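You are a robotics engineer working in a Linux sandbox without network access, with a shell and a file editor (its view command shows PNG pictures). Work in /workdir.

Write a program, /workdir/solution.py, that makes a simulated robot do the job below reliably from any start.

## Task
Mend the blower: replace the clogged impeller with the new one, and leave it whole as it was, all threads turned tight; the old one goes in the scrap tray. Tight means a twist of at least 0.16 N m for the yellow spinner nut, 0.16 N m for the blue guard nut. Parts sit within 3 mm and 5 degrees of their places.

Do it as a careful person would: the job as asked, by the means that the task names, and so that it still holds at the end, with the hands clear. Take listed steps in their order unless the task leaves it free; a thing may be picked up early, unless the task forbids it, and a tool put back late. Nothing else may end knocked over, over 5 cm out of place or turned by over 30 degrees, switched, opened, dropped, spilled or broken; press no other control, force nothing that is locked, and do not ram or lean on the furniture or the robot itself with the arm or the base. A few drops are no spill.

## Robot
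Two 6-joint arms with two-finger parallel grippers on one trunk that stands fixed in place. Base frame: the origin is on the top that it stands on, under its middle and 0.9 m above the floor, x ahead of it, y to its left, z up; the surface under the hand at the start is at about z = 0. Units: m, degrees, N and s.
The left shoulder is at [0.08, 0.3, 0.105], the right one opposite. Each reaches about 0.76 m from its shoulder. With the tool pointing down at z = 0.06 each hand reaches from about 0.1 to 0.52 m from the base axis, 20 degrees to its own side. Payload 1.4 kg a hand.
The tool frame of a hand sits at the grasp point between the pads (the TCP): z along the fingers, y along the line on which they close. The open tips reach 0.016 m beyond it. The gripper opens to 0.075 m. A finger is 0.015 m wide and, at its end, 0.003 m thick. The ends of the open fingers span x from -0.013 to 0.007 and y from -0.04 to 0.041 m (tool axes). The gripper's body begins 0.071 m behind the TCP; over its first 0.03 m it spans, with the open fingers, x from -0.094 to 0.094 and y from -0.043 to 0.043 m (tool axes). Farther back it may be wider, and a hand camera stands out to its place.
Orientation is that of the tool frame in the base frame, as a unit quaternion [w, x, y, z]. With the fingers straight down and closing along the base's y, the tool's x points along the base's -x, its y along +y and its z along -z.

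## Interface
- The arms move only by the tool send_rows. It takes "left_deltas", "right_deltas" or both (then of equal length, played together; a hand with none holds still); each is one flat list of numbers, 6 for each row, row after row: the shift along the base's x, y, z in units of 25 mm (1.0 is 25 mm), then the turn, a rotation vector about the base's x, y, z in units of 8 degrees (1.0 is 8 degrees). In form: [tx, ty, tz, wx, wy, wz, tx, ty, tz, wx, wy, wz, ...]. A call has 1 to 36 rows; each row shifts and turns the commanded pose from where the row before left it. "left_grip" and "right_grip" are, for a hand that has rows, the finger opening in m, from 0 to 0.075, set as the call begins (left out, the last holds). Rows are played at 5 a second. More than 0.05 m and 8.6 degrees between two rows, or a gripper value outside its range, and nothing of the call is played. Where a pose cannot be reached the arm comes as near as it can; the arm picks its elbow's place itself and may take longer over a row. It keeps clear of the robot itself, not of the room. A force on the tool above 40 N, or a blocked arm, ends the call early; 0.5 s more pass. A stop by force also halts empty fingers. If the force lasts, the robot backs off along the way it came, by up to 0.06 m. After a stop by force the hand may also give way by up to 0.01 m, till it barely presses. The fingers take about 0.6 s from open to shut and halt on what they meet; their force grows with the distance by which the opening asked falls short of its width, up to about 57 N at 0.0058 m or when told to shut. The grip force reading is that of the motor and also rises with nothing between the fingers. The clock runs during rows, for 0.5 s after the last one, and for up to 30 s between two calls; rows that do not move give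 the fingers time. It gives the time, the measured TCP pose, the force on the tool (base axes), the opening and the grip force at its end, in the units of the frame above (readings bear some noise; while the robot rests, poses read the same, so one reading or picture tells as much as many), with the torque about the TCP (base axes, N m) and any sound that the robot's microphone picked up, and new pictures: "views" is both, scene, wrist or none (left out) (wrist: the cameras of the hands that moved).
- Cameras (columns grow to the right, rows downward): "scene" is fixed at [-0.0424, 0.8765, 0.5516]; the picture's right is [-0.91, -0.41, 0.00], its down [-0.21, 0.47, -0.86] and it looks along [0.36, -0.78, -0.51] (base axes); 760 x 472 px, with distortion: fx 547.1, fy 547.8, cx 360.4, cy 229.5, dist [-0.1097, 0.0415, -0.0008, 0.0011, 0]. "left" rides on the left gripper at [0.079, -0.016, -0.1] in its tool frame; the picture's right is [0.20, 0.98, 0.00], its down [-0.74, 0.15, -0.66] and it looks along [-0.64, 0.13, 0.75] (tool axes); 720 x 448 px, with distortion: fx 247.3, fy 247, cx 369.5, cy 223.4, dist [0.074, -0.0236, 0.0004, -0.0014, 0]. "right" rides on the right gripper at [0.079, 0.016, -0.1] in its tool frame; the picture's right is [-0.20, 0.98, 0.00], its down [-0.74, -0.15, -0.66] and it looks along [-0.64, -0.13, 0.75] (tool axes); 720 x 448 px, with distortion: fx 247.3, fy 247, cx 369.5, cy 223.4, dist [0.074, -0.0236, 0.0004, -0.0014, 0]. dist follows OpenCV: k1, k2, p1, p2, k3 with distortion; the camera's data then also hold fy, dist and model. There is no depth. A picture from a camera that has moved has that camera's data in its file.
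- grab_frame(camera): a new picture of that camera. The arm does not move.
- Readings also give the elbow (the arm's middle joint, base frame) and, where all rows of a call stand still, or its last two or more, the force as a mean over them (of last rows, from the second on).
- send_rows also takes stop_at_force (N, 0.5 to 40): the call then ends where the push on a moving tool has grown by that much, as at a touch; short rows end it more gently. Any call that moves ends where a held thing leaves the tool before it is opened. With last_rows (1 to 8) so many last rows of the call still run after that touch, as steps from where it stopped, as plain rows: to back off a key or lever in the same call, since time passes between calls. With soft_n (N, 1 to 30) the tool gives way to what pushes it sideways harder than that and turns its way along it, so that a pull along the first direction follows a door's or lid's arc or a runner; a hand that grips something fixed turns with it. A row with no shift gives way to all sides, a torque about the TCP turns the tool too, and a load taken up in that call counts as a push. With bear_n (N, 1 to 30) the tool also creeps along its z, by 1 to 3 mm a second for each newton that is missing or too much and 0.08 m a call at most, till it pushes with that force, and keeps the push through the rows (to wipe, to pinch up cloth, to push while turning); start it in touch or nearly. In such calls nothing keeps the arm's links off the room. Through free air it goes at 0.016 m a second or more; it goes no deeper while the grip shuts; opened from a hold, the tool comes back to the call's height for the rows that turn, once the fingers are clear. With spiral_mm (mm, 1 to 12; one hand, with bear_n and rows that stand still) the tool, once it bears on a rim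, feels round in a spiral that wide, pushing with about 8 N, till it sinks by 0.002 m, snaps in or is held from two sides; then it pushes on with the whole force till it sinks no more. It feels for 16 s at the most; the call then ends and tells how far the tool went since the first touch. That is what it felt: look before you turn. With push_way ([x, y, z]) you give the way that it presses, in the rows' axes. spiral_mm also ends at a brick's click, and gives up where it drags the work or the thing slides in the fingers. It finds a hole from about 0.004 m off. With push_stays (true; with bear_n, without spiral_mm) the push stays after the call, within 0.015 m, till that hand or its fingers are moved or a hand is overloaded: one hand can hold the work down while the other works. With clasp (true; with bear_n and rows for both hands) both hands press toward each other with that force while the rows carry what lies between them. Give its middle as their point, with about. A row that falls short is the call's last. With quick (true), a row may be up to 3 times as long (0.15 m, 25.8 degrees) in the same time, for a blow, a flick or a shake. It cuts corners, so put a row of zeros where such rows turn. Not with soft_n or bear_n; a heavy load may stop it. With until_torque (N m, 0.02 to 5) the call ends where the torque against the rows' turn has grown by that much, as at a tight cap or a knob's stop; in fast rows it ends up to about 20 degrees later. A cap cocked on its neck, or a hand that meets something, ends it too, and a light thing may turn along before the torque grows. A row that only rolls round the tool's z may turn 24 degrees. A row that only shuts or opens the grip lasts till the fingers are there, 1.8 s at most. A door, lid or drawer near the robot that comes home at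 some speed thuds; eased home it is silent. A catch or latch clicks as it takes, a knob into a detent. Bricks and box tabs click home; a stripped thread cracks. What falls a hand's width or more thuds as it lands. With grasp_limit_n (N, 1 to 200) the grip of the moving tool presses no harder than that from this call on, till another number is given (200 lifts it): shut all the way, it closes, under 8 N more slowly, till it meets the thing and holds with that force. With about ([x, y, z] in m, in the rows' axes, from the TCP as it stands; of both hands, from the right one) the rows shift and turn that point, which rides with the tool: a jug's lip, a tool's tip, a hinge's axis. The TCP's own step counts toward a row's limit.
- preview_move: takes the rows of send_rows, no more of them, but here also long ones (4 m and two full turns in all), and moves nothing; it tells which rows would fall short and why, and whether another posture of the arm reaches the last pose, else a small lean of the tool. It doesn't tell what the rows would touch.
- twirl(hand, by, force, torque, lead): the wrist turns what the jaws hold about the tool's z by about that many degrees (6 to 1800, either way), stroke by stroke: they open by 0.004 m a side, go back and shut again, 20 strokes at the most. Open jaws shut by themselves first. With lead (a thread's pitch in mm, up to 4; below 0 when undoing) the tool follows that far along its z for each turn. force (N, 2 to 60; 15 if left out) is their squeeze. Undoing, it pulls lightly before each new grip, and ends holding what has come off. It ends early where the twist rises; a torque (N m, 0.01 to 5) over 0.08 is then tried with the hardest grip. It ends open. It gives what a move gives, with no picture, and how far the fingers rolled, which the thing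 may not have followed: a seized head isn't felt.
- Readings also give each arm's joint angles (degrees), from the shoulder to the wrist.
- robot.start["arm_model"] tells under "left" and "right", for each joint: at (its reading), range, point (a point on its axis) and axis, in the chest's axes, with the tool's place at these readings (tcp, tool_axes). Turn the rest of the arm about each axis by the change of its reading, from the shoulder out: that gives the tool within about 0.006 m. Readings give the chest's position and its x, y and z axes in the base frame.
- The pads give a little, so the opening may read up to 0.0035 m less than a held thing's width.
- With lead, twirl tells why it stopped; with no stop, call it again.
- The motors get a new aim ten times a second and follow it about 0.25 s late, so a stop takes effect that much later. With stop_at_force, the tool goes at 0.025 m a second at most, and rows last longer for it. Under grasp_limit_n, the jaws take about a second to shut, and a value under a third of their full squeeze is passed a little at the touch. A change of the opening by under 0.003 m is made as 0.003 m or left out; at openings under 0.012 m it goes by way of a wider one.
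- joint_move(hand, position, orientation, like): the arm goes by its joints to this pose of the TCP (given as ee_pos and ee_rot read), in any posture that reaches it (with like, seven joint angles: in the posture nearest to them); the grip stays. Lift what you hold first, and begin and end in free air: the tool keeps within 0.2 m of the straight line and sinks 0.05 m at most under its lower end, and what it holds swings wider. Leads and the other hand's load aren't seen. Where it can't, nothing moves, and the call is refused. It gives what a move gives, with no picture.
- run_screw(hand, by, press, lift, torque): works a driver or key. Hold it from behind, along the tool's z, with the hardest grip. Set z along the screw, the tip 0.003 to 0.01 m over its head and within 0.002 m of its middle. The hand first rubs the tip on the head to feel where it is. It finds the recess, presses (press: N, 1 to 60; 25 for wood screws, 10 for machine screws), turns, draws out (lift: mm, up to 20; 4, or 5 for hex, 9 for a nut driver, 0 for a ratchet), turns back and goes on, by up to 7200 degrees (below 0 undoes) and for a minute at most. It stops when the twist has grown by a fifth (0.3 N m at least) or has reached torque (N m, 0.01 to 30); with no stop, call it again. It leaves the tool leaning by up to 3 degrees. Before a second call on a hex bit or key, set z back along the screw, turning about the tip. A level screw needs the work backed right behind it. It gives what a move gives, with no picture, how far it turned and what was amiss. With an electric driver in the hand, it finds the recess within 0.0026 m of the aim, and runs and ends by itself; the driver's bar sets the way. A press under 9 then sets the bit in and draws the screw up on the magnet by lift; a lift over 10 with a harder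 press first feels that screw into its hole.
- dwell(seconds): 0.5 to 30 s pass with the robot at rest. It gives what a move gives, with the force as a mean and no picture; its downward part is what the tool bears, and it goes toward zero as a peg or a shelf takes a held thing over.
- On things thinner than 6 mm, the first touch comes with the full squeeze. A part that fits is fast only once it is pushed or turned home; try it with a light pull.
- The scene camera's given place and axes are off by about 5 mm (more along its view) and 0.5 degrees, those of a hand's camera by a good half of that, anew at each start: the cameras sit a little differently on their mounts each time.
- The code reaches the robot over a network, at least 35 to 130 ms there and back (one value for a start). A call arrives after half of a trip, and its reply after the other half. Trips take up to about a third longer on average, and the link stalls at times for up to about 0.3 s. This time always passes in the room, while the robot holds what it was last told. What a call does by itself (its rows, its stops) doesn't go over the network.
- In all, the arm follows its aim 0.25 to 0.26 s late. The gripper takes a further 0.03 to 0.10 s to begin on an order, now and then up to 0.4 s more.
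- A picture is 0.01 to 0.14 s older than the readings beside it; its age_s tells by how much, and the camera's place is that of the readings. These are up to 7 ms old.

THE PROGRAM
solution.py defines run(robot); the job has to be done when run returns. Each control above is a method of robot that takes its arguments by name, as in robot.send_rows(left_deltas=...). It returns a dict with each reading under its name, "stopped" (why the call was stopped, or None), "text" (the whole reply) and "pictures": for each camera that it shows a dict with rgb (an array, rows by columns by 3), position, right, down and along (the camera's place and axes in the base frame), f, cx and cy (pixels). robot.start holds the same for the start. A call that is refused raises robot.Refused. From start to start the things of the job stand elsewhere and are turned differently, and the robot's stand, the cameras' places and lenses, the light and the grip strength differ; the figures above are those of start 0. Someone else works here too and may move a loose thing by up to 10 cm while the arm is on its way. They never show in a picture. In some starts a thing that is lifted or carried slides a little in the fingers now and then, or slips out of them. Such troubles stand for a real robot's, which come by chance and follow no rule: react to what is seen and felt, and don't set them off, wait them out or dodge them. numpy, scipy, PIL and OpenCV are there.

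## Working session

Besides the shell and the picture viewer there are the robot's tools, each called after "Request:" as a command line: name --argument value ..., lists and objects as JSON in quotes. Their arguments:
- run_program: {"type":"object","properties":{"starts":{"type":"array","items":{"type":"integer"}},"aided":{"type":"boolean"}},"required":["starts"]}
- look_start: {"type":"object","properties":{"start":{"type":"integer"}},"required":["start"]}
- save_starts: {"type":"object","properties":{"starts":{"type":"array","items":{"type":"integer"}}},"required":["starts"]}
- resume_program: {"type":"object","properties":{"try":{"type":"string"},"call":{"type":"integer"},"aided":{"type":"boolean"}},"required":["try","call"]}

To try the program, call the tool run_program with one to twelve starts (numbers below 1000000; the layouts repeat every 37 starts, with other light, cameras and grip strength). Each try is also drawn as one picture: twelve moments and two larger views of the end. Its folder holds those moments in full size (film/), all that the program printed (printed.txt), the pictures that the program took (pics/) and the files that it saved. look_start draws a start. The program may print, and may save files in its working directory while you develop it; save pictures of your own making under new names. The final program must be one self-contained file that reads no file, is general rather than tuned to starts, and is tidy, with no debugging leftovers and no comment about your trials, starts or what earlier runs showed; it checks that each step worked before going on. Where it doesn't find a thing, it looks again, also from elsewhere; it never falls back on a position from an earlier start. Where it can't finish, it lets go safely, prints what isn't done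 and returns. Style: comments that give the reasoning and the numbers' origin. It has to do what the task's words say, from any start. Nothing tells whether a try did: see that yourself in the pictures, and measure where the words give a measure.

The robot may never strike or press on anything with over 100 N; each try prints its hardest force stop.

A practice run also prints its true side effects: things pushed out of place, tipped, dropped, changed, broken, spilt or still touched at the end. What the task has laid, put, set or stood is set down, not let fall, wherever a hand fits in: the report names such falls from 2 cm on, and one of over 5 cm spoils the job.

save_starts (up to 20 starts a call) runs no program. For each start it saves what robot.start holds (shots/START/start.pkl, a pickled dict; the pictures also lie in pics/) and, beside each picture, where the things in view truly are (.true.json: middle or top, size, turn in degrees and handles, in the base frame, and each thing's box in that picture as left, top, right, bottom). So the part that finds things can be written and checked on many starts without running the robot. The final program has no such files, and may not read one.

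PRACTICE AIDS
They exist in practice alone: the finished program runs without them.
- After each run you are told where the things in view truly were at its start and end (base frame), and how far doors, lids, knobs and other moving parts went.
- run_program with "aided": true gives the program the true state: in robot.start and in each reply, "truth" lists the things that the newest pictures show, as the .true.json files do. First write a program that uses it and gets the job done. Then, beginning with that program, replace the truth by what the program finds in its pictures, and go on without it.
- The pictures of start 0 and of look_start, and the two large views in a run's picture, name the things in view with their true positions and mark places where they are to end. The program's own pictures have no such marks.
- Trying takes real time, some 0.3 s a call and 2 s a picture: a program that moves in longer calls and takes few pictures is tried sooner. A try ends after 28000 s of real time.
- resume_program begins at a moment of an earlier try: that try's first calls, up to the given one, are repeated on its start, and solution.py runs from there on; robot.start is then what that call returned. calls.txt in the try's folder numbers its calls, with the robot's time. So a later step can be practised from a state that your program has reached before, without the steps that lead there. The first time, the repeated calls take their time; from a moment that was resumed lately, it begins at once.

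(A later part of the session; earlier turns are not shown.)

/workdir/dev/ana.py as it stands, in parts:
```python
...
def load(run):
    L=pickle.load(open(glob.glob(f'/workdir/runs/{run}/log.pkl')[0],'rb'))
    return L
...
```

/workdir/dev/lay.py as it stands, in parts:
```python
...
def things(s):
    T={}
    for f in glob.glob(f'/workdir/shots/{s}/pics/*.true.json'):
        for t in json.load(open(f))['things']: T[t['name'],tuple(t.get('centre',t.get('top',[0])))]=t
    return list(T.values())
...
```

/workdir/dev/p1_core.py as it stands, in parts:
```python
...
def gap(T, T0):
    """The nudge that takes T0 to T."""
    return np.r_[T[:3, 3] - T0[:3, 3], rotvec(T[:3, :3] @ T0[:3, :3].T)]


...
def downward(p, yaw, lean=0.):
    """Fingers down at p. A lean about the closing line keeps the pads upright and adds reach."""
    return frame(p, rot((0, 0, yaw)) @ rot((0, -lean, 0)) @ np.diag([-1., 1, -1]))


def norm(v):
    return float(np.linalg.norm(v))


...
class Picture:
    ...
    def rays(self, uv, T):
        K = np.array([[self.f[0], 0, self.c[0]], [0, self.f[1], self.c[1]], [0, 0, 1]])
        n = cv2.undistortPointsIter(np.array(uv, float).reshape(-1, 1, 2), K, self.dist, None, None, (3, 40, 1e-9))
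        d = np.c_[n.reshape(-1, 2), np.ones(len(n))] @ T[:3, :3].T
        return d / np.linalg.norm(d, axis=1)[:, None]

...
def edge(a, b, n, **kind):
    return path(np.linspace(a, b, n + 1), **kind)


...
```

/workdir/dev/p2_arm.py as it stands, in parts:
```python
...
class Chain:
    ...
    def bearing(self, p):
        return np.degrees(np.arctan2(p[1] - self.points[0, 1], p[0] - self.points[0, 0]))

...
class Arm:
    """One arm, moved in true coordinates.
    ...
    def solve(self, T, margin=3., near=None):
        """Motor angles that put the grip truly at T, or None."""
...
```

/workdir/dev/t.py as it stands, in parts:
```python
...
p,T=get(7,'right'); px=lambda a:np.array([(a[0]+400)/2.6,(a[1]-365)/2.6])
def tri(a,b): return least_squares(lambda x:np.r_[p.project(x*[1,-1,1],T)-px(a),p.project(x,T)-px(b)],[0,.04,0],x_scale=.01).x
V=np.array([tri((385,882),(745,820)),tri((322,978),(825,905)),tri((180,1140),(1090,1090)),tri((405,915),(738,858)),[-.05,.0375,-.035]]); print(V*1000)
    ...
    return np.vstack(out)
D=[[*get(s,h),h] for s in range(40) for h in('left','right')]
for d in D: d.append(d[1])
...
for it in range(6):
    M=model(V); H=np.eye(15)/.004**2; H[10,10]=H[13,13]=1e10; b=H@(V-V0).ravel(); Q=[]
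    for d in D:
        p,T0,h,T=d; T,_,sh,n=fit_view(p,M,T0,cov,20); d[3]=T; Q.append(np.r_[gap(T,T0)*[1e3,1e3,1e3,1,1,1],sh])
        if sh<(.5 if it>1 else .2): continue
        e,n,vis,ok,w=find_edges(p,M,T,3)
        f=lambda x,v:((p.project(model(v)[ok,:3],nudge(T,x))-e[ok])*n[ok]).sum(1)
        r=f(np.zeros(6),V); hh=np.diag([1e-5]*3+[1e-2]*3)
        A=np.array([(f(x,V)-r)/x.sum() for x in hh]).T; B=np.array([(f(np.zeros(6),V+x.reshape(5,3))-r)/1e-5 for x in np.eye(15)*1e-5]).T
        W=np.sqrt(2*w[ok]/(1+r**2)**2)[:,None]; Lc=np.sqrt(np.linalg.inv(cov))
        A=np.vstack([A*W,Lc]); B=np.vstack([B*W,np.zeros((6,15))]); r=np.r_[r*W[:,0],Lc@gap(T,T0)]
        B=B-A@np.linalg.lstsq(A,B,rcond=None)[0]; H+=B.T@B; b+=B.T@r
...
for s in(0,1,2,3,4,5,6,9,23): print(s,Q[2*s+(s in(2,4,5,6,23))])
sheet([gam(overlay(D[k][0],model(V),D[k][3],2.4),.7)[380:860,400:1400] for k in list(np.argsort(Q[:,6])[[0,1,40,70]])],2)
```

View /workdir/dev/m.jpg

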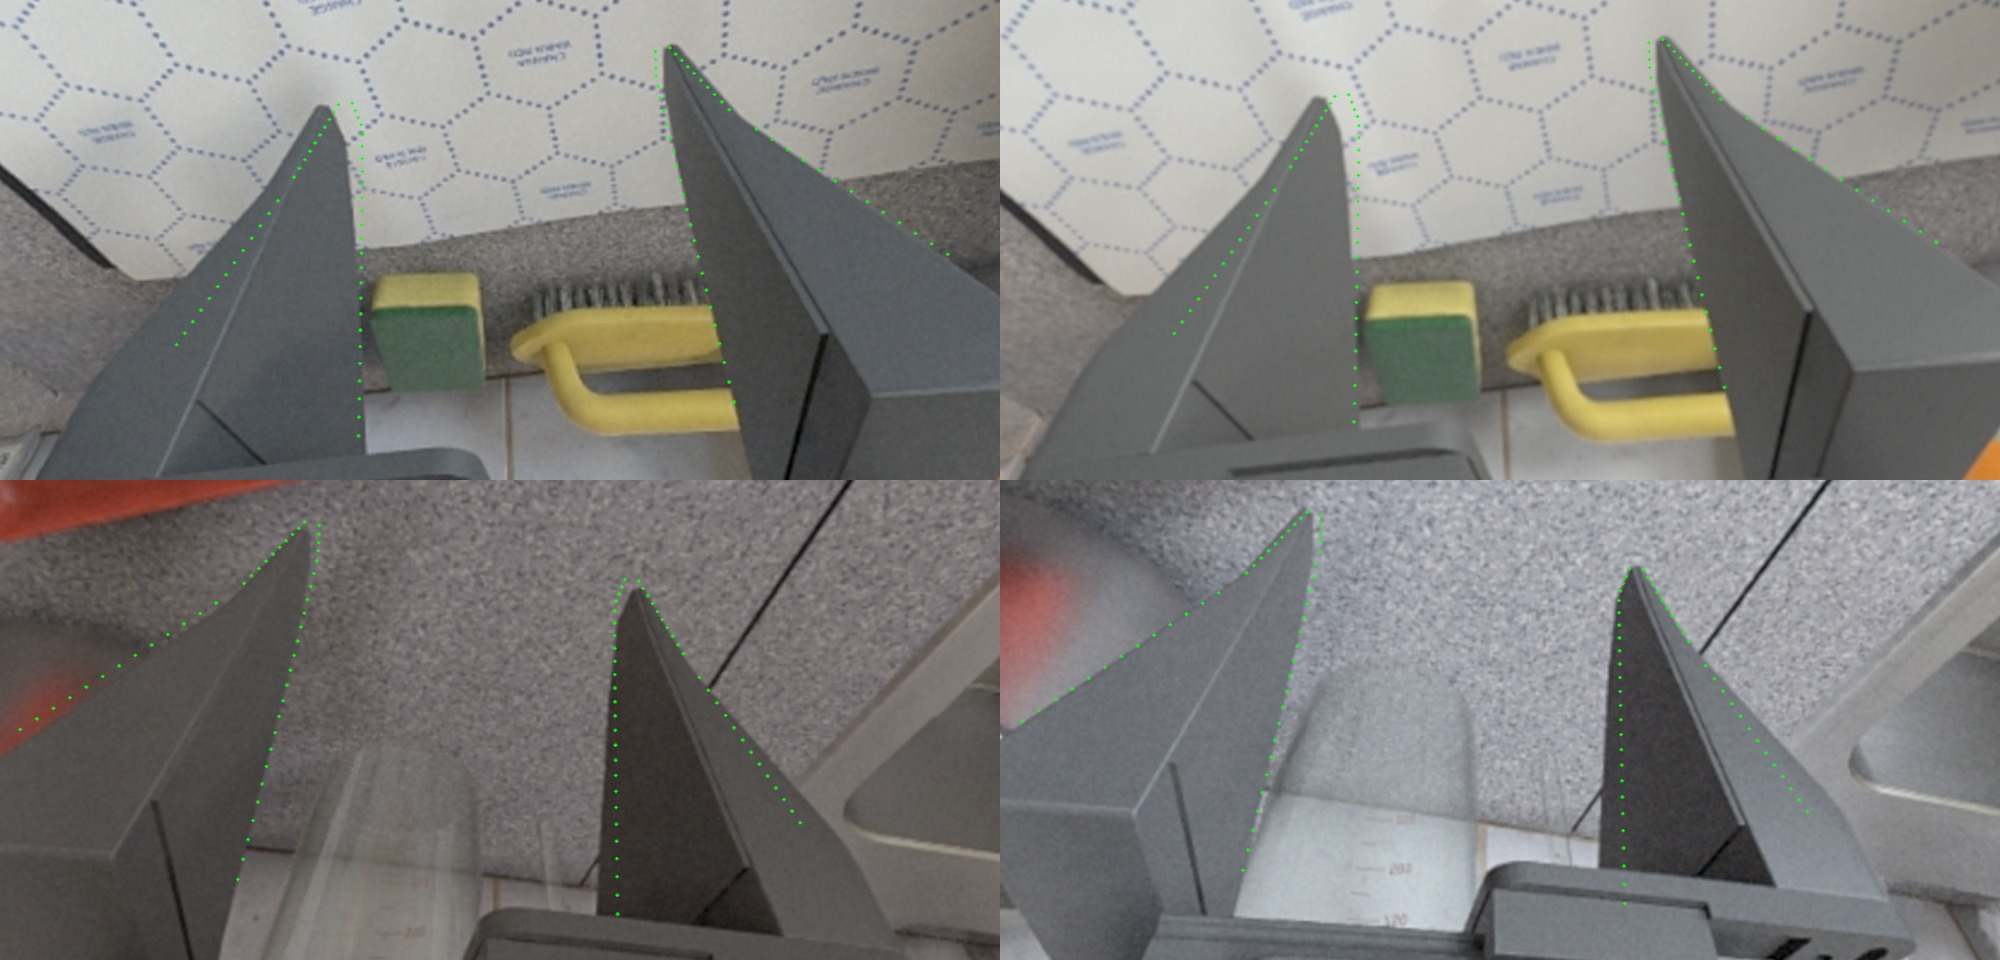

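```bash
cd /workdir/dev; python3 - <<'E'
s=open('t.py').read()
a=s.index('def tri('); b=s.index("D=[[*get")
s=s[:a]+'''def hit(a,k,v):
    d=p.rays([px(a)],T)[0]; return T[:3,3]+d*(v-T[k,3])/d[k]
V=np.array([[hit((380,884),0,.007),hit((322,978),0,.0075),hit((180,1140),0,.009),hit((390,882),1,-.0375),hit((405,915),1,-.0375),hit((428,1228),1,-.0375)],
 [hit((750,820),0,.007),hit((825,905),0,.0075),hit((1090,1090),0,.009),hit((740,822),1,.0375),hit((738,858),1,.0375),hit((832,1280),1,.0375)]]); print(V*1000)
V[:,3]=V[:,0]; V[:,3,1]=[-.0375,.0375]
def model(V,h):
    out=[]
    for sg,(A,K,S,A0,B,C) in zip((-1,1),V):
        m=np.array([1,1 if h=='right' else -1,1]); o=np.array([0,sg,0])*m
        out+=[edge(A*m,K*m,10,out=o),edge(K*m,S*m,16,out=o)[1:-2],edge(A0*m,B*m,3,out=-o),edge(B*m,C*m,24,out=-o)[:-3]]
    return np.vstack(out)
'''+s[b:]
s=s.replace("M=model(V); H=np.eye(15)/.004**2; H[10,10]=H[13,13]=1e10;","H=np.eye(36)/.002**2; H[[10,13,16,28,31,34],[10,13,16,28,31,34]]=1e10;").replace("p,T0,h,T=d;","p,T0,h,T=d; M=model(V,h);").replace("model(v)","model(v,h)").replace("reshape(5,3)","reshape(2,6,3)").replace("np.eye(15)*1e-5","np.eye(36)*1e-5").replace("zeros((6,15))","zeros((6,36))").replace("D[k][0],model(V),","D[k][0],model(V,D[k][2]),").replace("(.5 if it>1 else .2)","(.6 if it>1 else .4)")
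open('t.py','w').write(s)
E
python3 t.py
```

```text
[[[  7.   -38.15  14.25]
  [  7.5  -42.53 -14.63]
  [  9.   -53.19 -47.19]
  [  4.82 -37.5   17.82]
  [ -4.53 -37.5   17.57]
  [-46.66 -37.5  -35.9 ]]

 [[  7.    40.4   14.13]
  [  7.5   45.89 -15.86]
  [  9.    61.55 -55.29]
  [ 10.16  37.5    9.07]
  [ -0.16  37.5   12.03]
  [-38.36  37.5  -54.99]]]
[ 0.42  0.24 -3.24 -0.06 -0.05  0.01  0.76] [2.66 2.24 2.71 0.37 0.11 0.13 0.08] [0.37 0.49 0.61 0.61 0.61]
[ 0.01  0.27 -0.1  -0.04  0.02  0.03  0.86] [2.66 1.95 2.67 0.15 0.13 0.08 0.08] [0.46 0.55 0.7  0.71 0.73]
[ 0.02  0.27 -0.1  -0.03  0.01  0.03  0.87] [2.65 1.88 2.69 0.15 0.12 0.08 0.09] [0.44 0.48 0.72 0.73 0.74]
[ 0.05  0.29 -0.08 -0.03  0.    0.03  0.87] [2.66 1.86 2.7  0.15 0.12 0.08 0.08] [0.46 0.51 0.72 0.72 0.74]
[ 0.06  0.29 -0.07 -0.03  0.    0.03  0.87] [2.67 1.85 2.7  0.15 0.12 0.08 0.08] [0.46 0.52 0.71 0.74 0.76]
[ 0.06  0.3  -0.06 -0.03  0.    0.04  0.87] [2.66 1.85 2.7  0.15 0.12 0.08 0.08] [0.48 0.51 0.74 0.74 0.74]
[[[0.0084, -0.0375, 0.0142], [0.0092, -0.0418, -0.0145], [0.0101, -0.0541, -0.0468], [0.0069, -0.0375, 0.0178], [-0.0074, -0.0375, 0.0174], [-0.0473, -0.0375, -0.0354]], [[0.0098, 0.0388, 0.014], [0.0106, 0.0439, -0.0167], [0.0114, 0.0596, -0.056], [0.0071, 0.0375, 0.0138], [-0.0081, 0.0375, 0.0109], [-0.0415, 0.0375, -0.0533]]]
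[-0.07 -0.01 -0.96 -0.01  0.03  0.04  0.88] [ 0.19  0.6   0.83 -0.04 -0.02  0.03  0.86]
0 [ 0.68 -1.64 -0.81  0.18  0.08  0.03  0.95]
1 [ 2.15 -0.28 -5.41  0.15  0.09 -0.03  0.96]
2 [ 0.16  2.89  0.75 -0.08 -0.07 -0.05  0.88]
3 [-1.74 -0.94 -1.56 -0.04 -0.14  0.08  0.95]
4 [-1.    0.98  0.7   0.16  0.05 -0.12  0.84]
5 [ 0.11  1.24 -0.36  0.38 -0.15 -0.05  0.94]
6 [ 1.86 -0.66 -3.41  0.15 -0.02  0.02  0.89]
9 [-2.35 -0.16  5.44 -0.13  0.22  0.07  0.85]
23 [ 5.06  1.8   0.15 -0.06  0.05 -0.04  0.9 ]
```

View /workdir/dev/m.jpg

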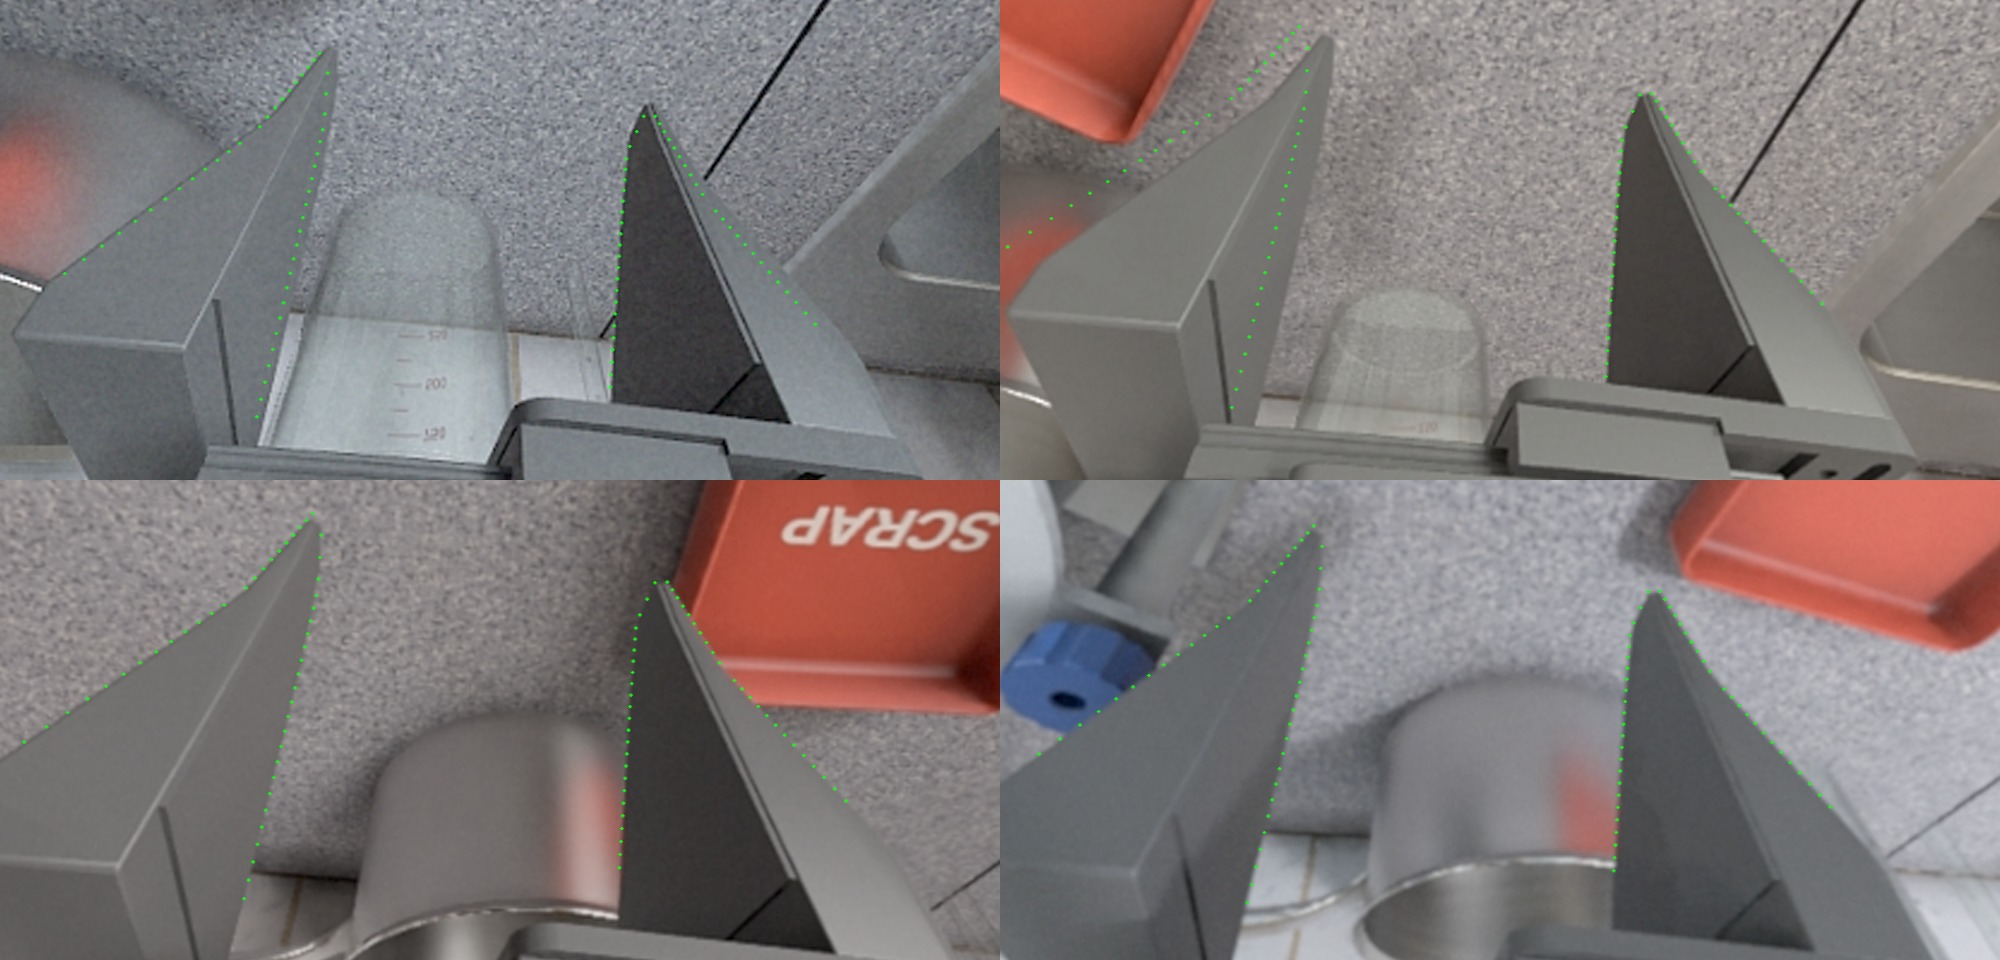

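```bash
cd /workdir/dev; cat > t.py <<'E'
from ana import *
from lay import things
class R: pass
S=pickle.load(open('/workdir/shots/0/start.pkl','rb')); R.start=S
A={h:Arm(R,h) for h in('left','right')}
def need(a,p,dz=.03):
    for lean in range(0,60,2):
        for t in (0,20,-20,40,-40,60,-60,80,-80,100,-100):
            if all(a.solve(downward(np.add(p,[0,0,d]),a.chain.bearing(p)+t,lean),4.) is not None for d in(0,dz)): return lean,t
for s in range(37):
    T=things(s); g=lambda n:[t for t in T if t['name']==n and 'centre' in t]
    G=g('grey inlet guard')[0]; a=A['left' if G['centre'][1]>0 else 'right']; r=lambda p:round(norm(np.array(p[:2])-a.foot),2)
    o=[]
    if g('scrap tray'): t=np.array(g('scrap tray')[0]['centre']); t[:2]-=.012*(t[:2]-a.foot)/r(t); o+=['tray',r(t),need(a,[*t[:2],.034])]
    if g('new impeller'): i=g('new impeller')[0]['centre']; o+=['imp',r(i),need(a,[*i[:2],.03])]
    print(s,a.side[0],*o,'shaft',r(G['centre']),need(a,[*G['centre'][:2],.08],.05),end=' | ' if s%2==0 else '\n')
E
python3 t.py
```

```text
0 l tray 0.38 (0, 0) imp 0.19 (0, 0) shaft 0.29 (0, 0) | 1 l tray 0.4 (0, 0) imp 0.19 (0, 0) shaft 0.25 (0, 0)
2 r tray 0.54 (24, 0) imp 0.4 (0, 0) shaft 0.3 (0, 0) | 3 l tray 0.39 (0, 0) imp 0.2 (0, 0) shaft 0.32 (0, 0)
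4 r tray 0.58 (32, 0) imp 0.48 (12, 0) shaft 0.27 (0, 0) | 5 r tray 0.61 (40, 0) imp 0.54 (24, 0) shaft 0.28 (0, 0)
6 r tray 0.51 (16, 0) imp 0.47 (0, 100) shaft 0.29 (0, 0) | 7 l tray 0.38 (0, 0) imp 0.15 (0, 0) shaft 0.25 (0, 0)
8 r tray 0.56 (28, 0) imp 0.53 (22, 0) shaft 0.24 (0, 0) | 9 l tray 0.37 (0, 0) imp 0.19 (0, 0) shaft 0.35 (0, 60)
10 r tray 0.51 (18, 0) imp 0.42 (0, 0) shaft 0.33 (0, 0) | 11 r tray 0.57 (30, 0) imp 0.45 (0, 80) shaft 0.33 (0, 0)
12 l tray 0.35 (0, 0) imp 0.18 (0, 0) shaft 0.27 (0, 0) | 13 l tray 0.38 (0, 0) imp 0.2 (0, 0) shaft 0.23 (0, 0)
14 l tray 0.36 (0, 0) imp 0.19 (0, 0) shaft 0.25 (0, 0) | 15 r tray 0.51 (16, 0) imp 0.39 (0, 0) shaft 0.23 (0, 0)
16 r tray 0.55 (26, 0) imp 0.42 (0, 0) shaft 0.25 (0, 0) | 17 r tray 0.55 (26, 0) imp 0.45 (0, 80) shaft 0.28 (0, 0)
18 l tray 0.35 (0, 0) imp 0.24 (0, 0) shaft 0.25 (0, 0) | 19 r tray 0.59 (34, 0) imp 0.47 (0, 100) shaft 0.27 (0, 0)
20 r tray 0.55 (26, 0) imp 0.45 (0, 80) shaft 0.34 (0, 40) | 21 r tray 0.51 (18, 0) imp 0.46 (0, 80) shaft 0.31 (0, 0)
22 r tray 0.5 (14, 0) imp 0.37 (0, 0) shaft 0.29 (0, 0) | 23 r tray 0.54 (22, 0) imp 0.47 (0, 100) shaft 0.36 (0, 80)
24 r tray 0.59 (36, 0) imp 0.49 (14, 0) shaft 0.25 (0, 0) | 25 l tray 0.35 (0, 0) imp 0.22 (0, 0) shaft 0.26 (0, 0)
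26 r tray 0.58 (32, 0) imp 0.47 (0, 100) shaft 0.34 (0, 0) | 27 l tray 0.36 (0, 0) imp 0.22 (0, 0) shaft 0.37 (0, 80)
28 r tray 0.54 (24, 0) imp 0.48 (12, 0) shaft 0.29 (0, 0) | 29 r tray 0.54 (24, 0) imp 0.49 (14, 0) shaft 0.28 (0, 0)
30 r tray 0.54 (24, 0) imp 0.45 (0, 80) shaft 0.29 (0, 0) | 31 l tray 0.39 (0, 0) imp 0.21 (0, 0) shaft 0.37 (0, 80)
32 l tray 0.38 (0, 0) imp 0.18 (0, 0) shaft 0.31 (0, 0) | 33 r tray 0.53 (22, 0) imp 0.44 (0, 60) shaft 0.25 (0, 0)
34 r tray 0.58 (32, 0) imp 0.45 (0, 60) shaft 0.19 (0, 0) | 35 l tray 0.36 (0, 0) imp 0.2 (0, 0) shaft 0.3 (0, 0)
36 r tray 0.54 (24, 0) imp 0.48 (10, 0) shaft 0.29 (0, 0) | 
```

```bash
cd /workdir/dev; cat > t.py <<'E'
from ana import *
L=load('008_start4')
for i in list(range(60,76))+list(range(139,148))+[165,166,167,168,169]:
    d=L[i]['dbg']; k=L[i]['call'][1]
    print(i,gap(d['tcp'],d['sent'])*[1e3,1e3,1e3,1,1,1],'bias',d['bias'],'Fz',L[i]['right_wrist_force'][2],len(k['right_deltas'])//6,k.get('right_grip',''))
print(L[67]['text'][-300:].split('chest axes')[-1])
E
python3 t.py
```

```text
60 [-0.6   1.36  2.54 -0.25 -0.01  0.05] bias [ 0.02  0.48 -0.05 -0.29 -0.06  0.03] Fz 0.9 1 
61 [-0.64  0.92  3.24 -0.3   0.45  0.03] bias [ 0.02  0.48 -0.05 -0.29 -0.06  0.03] Fz 3.6 2 
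62 [-0.93  0.98  3.34 -0.13  0.48  0.04] bias [ 0.02  0.48 -0.05 -0.29 -0.06  0.03] Fz 6.4 3 
63 [-1.22  1.05  5.03 -0.13  0.48  0.04] bias [ 0.02  0.48 -0.05 -0.29 -0.06  0.03] Fz 10.2 3 
64 [-1.21  1.21  6.73 -0.13  0.48  0.04] bias [ 0.02  0.48 -0.05 -0.29 -0.06  0.03] Fz 15.9 3 
65 [-1.01  1.48  8.23 -0.46  0.43  0.03] bias [ 0.02  0.48 -0.05 -0.29 -0.06  0.03] Fz 19.5 3 
66 [-0.9   1.55  9.92 -0.46  0.43  0.03] bias [ 0.02  0.48 -0.05 -0.29 -0.06  0.03] Fz 21.8 3 
67 [-1.83  0.62 13.52 -0.65  0.34 -0.03] bias [ 0.02  0.48 -0.05 -0.29 -0.06  0.03] Fz 0.2 2 0.044
68 [ 0.9  -0.79 -0.76 -0.23  0.01  0.02] bias [ 0.02  0.48 -0.05 -0.29 -0.06  0.03] Fz -0.2 5 
69 [ 2.25 -1.17 -1.48  0.08  0.34  0.1 ] bias [ 0.02  0.48 -0.05 -0.29 -0.06  0.03] Fz 2.2 4 
70 [ 0.87 -0.93  0.04  0.03  0.04  0.01] bias [ 0.02  0.48 -0.05 -0.29 -0.06  0.03] Fz -0.1 28 
71 [ 0.68 -0.11 -0.76 -0.21  0.1   0.08] bias [ 0.02  0.48 -0.05 -0.29 -0.06  0.03] Fz 1.0 23 0.044
72 [ 1.36 -0.07  1.15  0.26 -0.08  0.13] bias [ 0.02  0.48 -0.05 -0.29 -0.06  0.03] Fz -0.3 4 
73 [ 1.68  0.01  0.33  0.18 -0.01  0.23] bias [0.22 0.07 0.19 0.   0.08 0.34] Fz -0.2 1 
74 [ 2.19  0.4  -0.71  0.12  0.05  0.33] bias [ 0.28 -0.12  0.22  0.07  0.08  0.5 ] Fz 0.3 1 
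75 [ 1.49  0.87 -0.83  0.07  0.11  0.02] bias [ 0.31 -0.33  0.26  0.17  0.09  0.64] Fz -0.8 1 
139 [ 0.51  1.55  5.78 -0.25  0.32 -0.15] bias [-0.4   0.14 -0.26  0.27 -0.41 -0.53] Fz 20.4 3 
140 [ 0.29  1.08  8.99 -0.33  0.2  -0.19] bias [-0.4   0.14 -0.26  0.27 -0.41 -0.53] Fz 1.4 2 0.044
141 [ 0.2  -0.06 -2.25 -0.23  0.27 -0.21] bias [-0.4   0.14 -0.26  0.27 -0.41 -0.53] Fz -1.1 5 
142 [ 1.38  2.68 -1.15 -0.1   0.43 -0.04] bias [-0.4   0.14 -0.26  0.27 -0.41 -0.53] Fz -0.9 4 
143 [ 1.65  2.74 -1.96 -0.18 -0.07 -0.06] bias [-0.4   0.14 -0.26  0.27 -0.41 -0.53] Fz 0.8 23 0.044
144 [ 3.18  2.09 -0.77 -0.22 -0.01 -0.24] bias [-0.4   0.14 -0.26  0.27 -0.41 -0.53] Fz 1.3 1 
145 [ 1.9   1.52 -0.08 -0.33 -0.06 -0.25] bias [-0.4   0.14 -0.26  0.27 -0.41 -0.53] Fz 1.3 2 
146 [ 2.19  1.52  0.38 -0.5   0.15 -0.06] bias [-0.16 -0.6   0.58 -0.12 -0.35 -0.35] Fz 1.3 1 
147 [ 2.04  2.28  0.58 -0.41  0.26 -0.12] bias [-0.16 -0.6   0.58 -0.12 -0.35 -0.35] Fz 0.8 1 
165 [ 0.49  2.71  6.15  0.14  0.82 -0.1 ] bias [-0.37  0.47 -0.61  0.34 -0.41 -0.18] Fz 24.7 3 
166 [-0.33  1.67  8.27 -0.25  0.92 -0.14] bias [-0.37  0.47 -0.61  0.34 -0.41 -0.18] Fz -1.2 2 0.044
167 [ 0.68  0.77 -1.97 -0.16  0.48 -0.25] bias [-0.37  0.47 -0.61  0.34 -0.41 -0.18] Fz -1.0 5 
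168 [ 2.8   1.65 -1.2  -0.29  0.62 -0.01] bias [-0.37  0.47 -0.61  0.34 -0.41 -0.18] Fz -1.7 4 
169 [ 0.9   1.86 -0.67 -0.17 -0.21 -0.14] bias [-0.37  0.47 -0.61  0.34 -0.41 -0.18] Fz -0.4 28 
: [[1.0, 0.0, 0.0], [0.0, 1.0, 0.0], [0.0, 0.0, 1.0]]
```

```bash
cd /workdir; ls; ls dev; wc -l dev/*.py; cat dev/p1_core.py
```

```text
dev
pics
runs
shots
solution.py
start0
ana.py
base.py
c.jpg
crop.py
dbg.py
e5.py
fake.py
fit.py
kin.py
lay.py
lm.py
m.jpg
m.png
m2.jpg
mont.py
old
ortho.py
p1_core.py
p2_arm.py
p3_parts.py
poses.pkl
scenes0.jpg
scenes20.jpg
t.py
tab.py
vis.py
   31 dev/ana.py
   76 dev/base.py
    9 dev/crop.py
   46 dev/dbg.py
   79 dev/e5.py
   24 dev/fake.py
   65 dev/fit.py
   27 dev/kin.py
   23 dev/lay.py
   11 dev/lm.py
    8 dev/mont.py
   13 dev/ortho.py
  210 dev/p1_core.py
  252 dev/p2_arm.py
   19 dev/p3_parts.py
    6 dev/t.py
   16 dev/tab.py
   26 dev/vis.py
  941 total
import numpy as np
import cv2
from scipy.spatial.transform import Rotation


# ---------------------------------------------------------------- frames (4 x 4; metres, degrees)

def rot(v):
    return cv2.Rodrigues(np.radians(np.array(v, float)))[0]


def rotvec(R):
    return np.degrees(Rotation.from_matrix(R).as_rotvec())


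def frame(p=(0, 0, 0), R=np.eye(3)):
    T = np.eye(4)
    T[:3, :3], T[:3, 3] = R, p
    return T


def inv(T):
    return frame(-T[:3, :3].T @ T[:3, 3], T[:3, :3].T)


def apply(T, P):
    return np.asarray(P) @ T[:3, :3].T + T[:3, 3]


def nudge(T, d):
    """T shifted by d[:3] and turned about its own origin by d[3:]."""
    return frame(T[:3, 3] + d[:3], rot(d[3:]) @ T[:3, :3])


def gap(T, T0):
    """The nudge that takes T0 to T."""
    return np.r_[T[:3, 3] - T0[:3, 3], rotvec(T[:3, :3] @ T0[:3, :3].T)]


def level(x, y, yaw=0., z=0.):
    return frame((x, y, z), rot((0, 0, yaw)))


def lifted(T, dz):
    return frame((0, 0, dz)) @ T


def heading(T):
    return np.degrees(np.arctan2(-T[0, 1], T[1, 1]))


def wrap(a, period=360.):
    return (a + period / 2) % period - period / 2


def downward(p, yaw, lean=0.):
    """Fingers down at p. A lean about the closing line keeps the pads upright and adds reach."""
    return frame(p, rot((0, 0, yaw)) @ rot((0, -lean, 0)) @ np.diag([-1., 1, -1]))


def norm(v):
    return float(np.linalg.norm(v))


# ---------------------------------------------------------------- pictures

class Picture:
    def __init__(self, data):
        self.rgb = data['rgb']
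        axes = Rotation.from_matrix(np.array([data['right'], data['down'], data['along']]).T)
        self.T = frame(data['position'], axes.as_matrix())
        self.f = np.array([data['f'], data.get('fy', data['f'])])
        self.c = np.array([data['cx'], data['cy']])
        self.dist = np.array(data.get('dist', np.zeros(5)), float)
        self.smooth = cv2.GaussianBlur(self.rgb.astype(np.float32), (0, 0), .8)
        self.clear = np.ones(self.rgb.shape[:2], np.uint8)      # 0 where the own hand hides the view

    def project(self, P, T):
        """Pixels of points P for a camera at T; far outside the picture where they can't be seen."""
        X = (np.asarray(P) - T[:3, 3]) @ T[:3, :3]
        z = np.maximum(X[..., 2], 1e-3)
        x, y = X[..., 0] / z, X[..., 1] / z
        r2 = np.minimum(x * x + y * y, 3.6 if self.dist[0] > 0 else 1.3)   # the lens model folds back beyond
        k1, k2, p1, p2, k3 = self.dist
        k = 1 + r2 * (k1 + r2 * (k2 + r2 * k3))
        return np.stack([x * k + 2 * p1 * x * y + p2 * (r2 + 2 * x * x),
                         y * k + p1 * (r2 + 2 * y * y) + 2 * p2 * x * y], -1) * self.f + self.c

    def rays(self, uv, T):
        K = np.array([[self.f[0], 0, self.c[0]], [0, self.f[1], self.c[1]], [0, 0, 1]])
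        n = cv2.undistortPointsIter(np.array(uv, float).reshape(-1, 1, 2), K, self.dist, None, None, (3, 40, 1e-9))
        d = np.c_[n.reshape(-1, 2), np.ones(len(n))] @ T[:3, :3].T
        return d / np.linalg.norm(d, axis=1)[:, None]

    def on_plane(self, uv, T, z):
        d = self.rays(uv, T)
        return T[:3, 3] + d * ((z - T[2, 3]) / np.minimum(d[:, 2], -1e-3))[:, None]

    def shows(self, uv):
        h, w = self.clear.shape
        inside = (uv > 3).all(-1) & (uv < [w - 4, h - 4]).all(-1)
        i = np.clip(uv, 0, [w - 1, h - 1]).astype(int)
        return inside & (self.clear[i[..., 1], i[..., 0]] > 0)


# ---------------------------------------------------------------- edge models and their fit
# A model is a table of points on edges: place (3), outward normal (3), direction (3), the height of
# the wall under the edge, and whether the part is known to be the brighter side (1) or not (0).

def path(P, wall=0., bright=0, out=None):
    """The middles of the legs of a line of points; outward is to its right unless given."""
    P = np.array(P, float)
    along = np.diff(P, axis=0)
    along /= np.linalg.norm(along, axis=1)[:, None]
    out = np.cross(along, (0, 0, 1)) if out is None else np.broadcast_to(out, along.shape)
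    return np.c_[(P[1:] + P[:-1]) / 2, out, along, np.full(len(along), wall), np.full(len(along), bright)]


def edge(a, b, n, **kind):
    return path(np.linspace(a, b, n + 1), **kind)


def circle(r, z, n):
    a = np.linspace(0, 2 * np.pi, n + 1)
    return np.c_[r * np.cos(a), r * np.sin(a), np.full(n + 1, z)]


def ring(r, z, n, out=1, **kind):
    return path(circle(r / np.cos(np.pi / n), z, n)[::out], **kind)


def placed(M, T):
    return np.c_[apply(T, M[:, :3]), M[:, 3:6] @ T[:3, :3].T, M[:, 6:9] @ T[:3, :3].T, M[:, 9:]]


def outline(pic, M, T):
    """Pixels and outward picture normals of a model, and which points make a clean step in the picture."""
    P = M[:, :3]
    u = pic.project(P, T)
    t = pic.project(P + M[:, 6:9] * 1e-4, T) - u
    n = np.c_[t[:, 1], -t[:, 0]] / (np.linalg.norm(t, axis=1)[:, None] + 1e-12)
    n *= np.sign(((pic.project(P + M[:, 3:6] * 1e-4, T) - u) * n).sum(1))[:, None]
    wall = ((pic.project(P - M[:, 9:10] * [0, 0, 1], T) - u) * n).sum(1)
    return u, n, pic.shows(u) & (wall < 1)       # where the wall shows, it has the colour of the top


def find_edges(pic, M, T, reach):
    """For each model point the likeliest step within `reach` pixels along its normal."""
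    u, n, ok = outline(pic, M, T)
    s = np.arange(-reach - 4, reach + 4.01, .5)
    side = np.linspace(-2.5, 2.5, 5)[:, None, None, None] * np.c_[-n[:, 1], n[:, 0]][:, None]
    X = (u[:, None] + s[:, None] * n[:, None] + side).astype(np.float32)
    S = np.array([cv2.remap(pic.smooth, x[..., 0], x[..., 1], cv2.INTER_LINEAR, borderMode=cv2.BORDER_REPLICATE) for x in X])
    profile = S.mean(0)
    step, s = profile[:, 6:-8] - profile[:, 8:-6], s[7:-7]
    # A true edge runs smoothly along itself; the speckles of the counter do not.
    rough = S.mean(3).std(0)
    rough = sum(rough[:, k:k + len(s)] for k in range(5, 10)) / 5
    g = np.where(M[:, 10:] != 0, step.mean(2) * M[:, 10:], np.linalg.norm(step, axis=2) / 1.7)
    q = g / (1 + rough)
    peak = (g[:, 1:-1] >= g[:, :-2]) & (g[:, 1:-1] > g[:, 2:])
    score = np.where(peak, np.tanh(q[:, 1:-1] / 8) * np.exp(-.5 * (s[1:-1] / reach) ** 2), 0)
    i, j = np.arange(len(M)), score.argmax(1) + 1
    a, b, c = g[i, j - 1], g[i, j], g[i, j + 1]
    offset = s[j] + .25 * (a - c) / np.minimum(a - 2 * b + c, -1e-6)
    found = ok & (score.max(1) > 0) & (q[i, j] > 1)
    return u + offset[:, None] * n, n, ok, found, np.tanh(q[i, j] / 4)


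def coarse_turn(pic, M, T, reach):
    """The camera T turned so that the model, slid as a whole by up to `reach` pixels, meets most edges."""
    u, n, ok = outline(pic, M, T)
    if ok.sum() < 10:
        return T
    light = cv2.GaussianBlur(np.sqrt(pic.smooth.mean(2) + 10) * 2, (0, 0), 1.3)
    gx, gy = [cv2.copyMakeBorder(cv2.Sobel(light, -1, *d) * pic.clear, *[reach] * 4, 0) for d in ((1, 0), (0, 1))]
    votes, size = 0, 2 * reach + 1
    for (x, y), (a, b), bright in zip(np.round(u[ok]).astype(int), n[ok], M[ok, 10]):
        g = np.clip(-gx[y:y + size, x:x + size] * a - gy[y:y + size, x:x + size] * b, -6, 6)
        votes = votes + (g * bright if bright else .5 * np.abs(g))
    shift = np.array(np.unravel_index(votes.argmax(), votes.shape)[::-1]) - reach
    seen, expected = pic.rays([u[ok].mean(0) + shift, u[ok].mean(0)], T)
    return nudge(T, np.r_[0, 0, 0, np.degrees(np.cross(seen, expected))])


def fit_view(pic, M, prior, cov, search=0):
    """Camera pose in the model's frame, its information matrix, and the share and count of edges met."""
    T = coarse_turn(pic, M, prior, search) if search else prior
    weight, h = np.linalg.inv(cov), np.diag([1e-5] * 3 + [1e-2] * 3)
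    for reach in (12, 8, 5, 3, 2, 2) if search > 25 else (6, 4, 3, 2, 2):
        e, n, visible, ok, w = find_edges(pic, M, T, reach)
        if ok.sum() < 8:
            return prior, np.zeros((6, 6)), 0., 0
        for _ in range(3):
            r, *moved = [((pic.project(M[ok, :3], nudge(T, d)) - e[ok]) * n[ok]).sum(1) for d in [np.zeros(6), *h]]
            J = (np.array(moved) - r).T / np.diag(h)
            W = 2 * w[ok] / (1 + (3 * r / reach) ** 2) ** 2       # a good edge counts as 0.7 px
            H = J.T @ (J * W[:, None])
            T = nudge(T, -np.linalg.solve(H + weight, J.T @ (W * r) + weight @ gap(T, prior)))
    met = int((np.abs(r) < .8).sum())
    return T, H, met / visible.sum(), met


def spread(metres, degrees):
    return np.diag(np.r_[np.broadcast_to(metres, 3), np.broadcast_to(degrees, 3)] ** 2)


def jacobian(f, x, steps):
    T = f(x)
    return T, np.array([gap(f(x + d), T) / d.sum() for d in np.diag(steps)]).T
```

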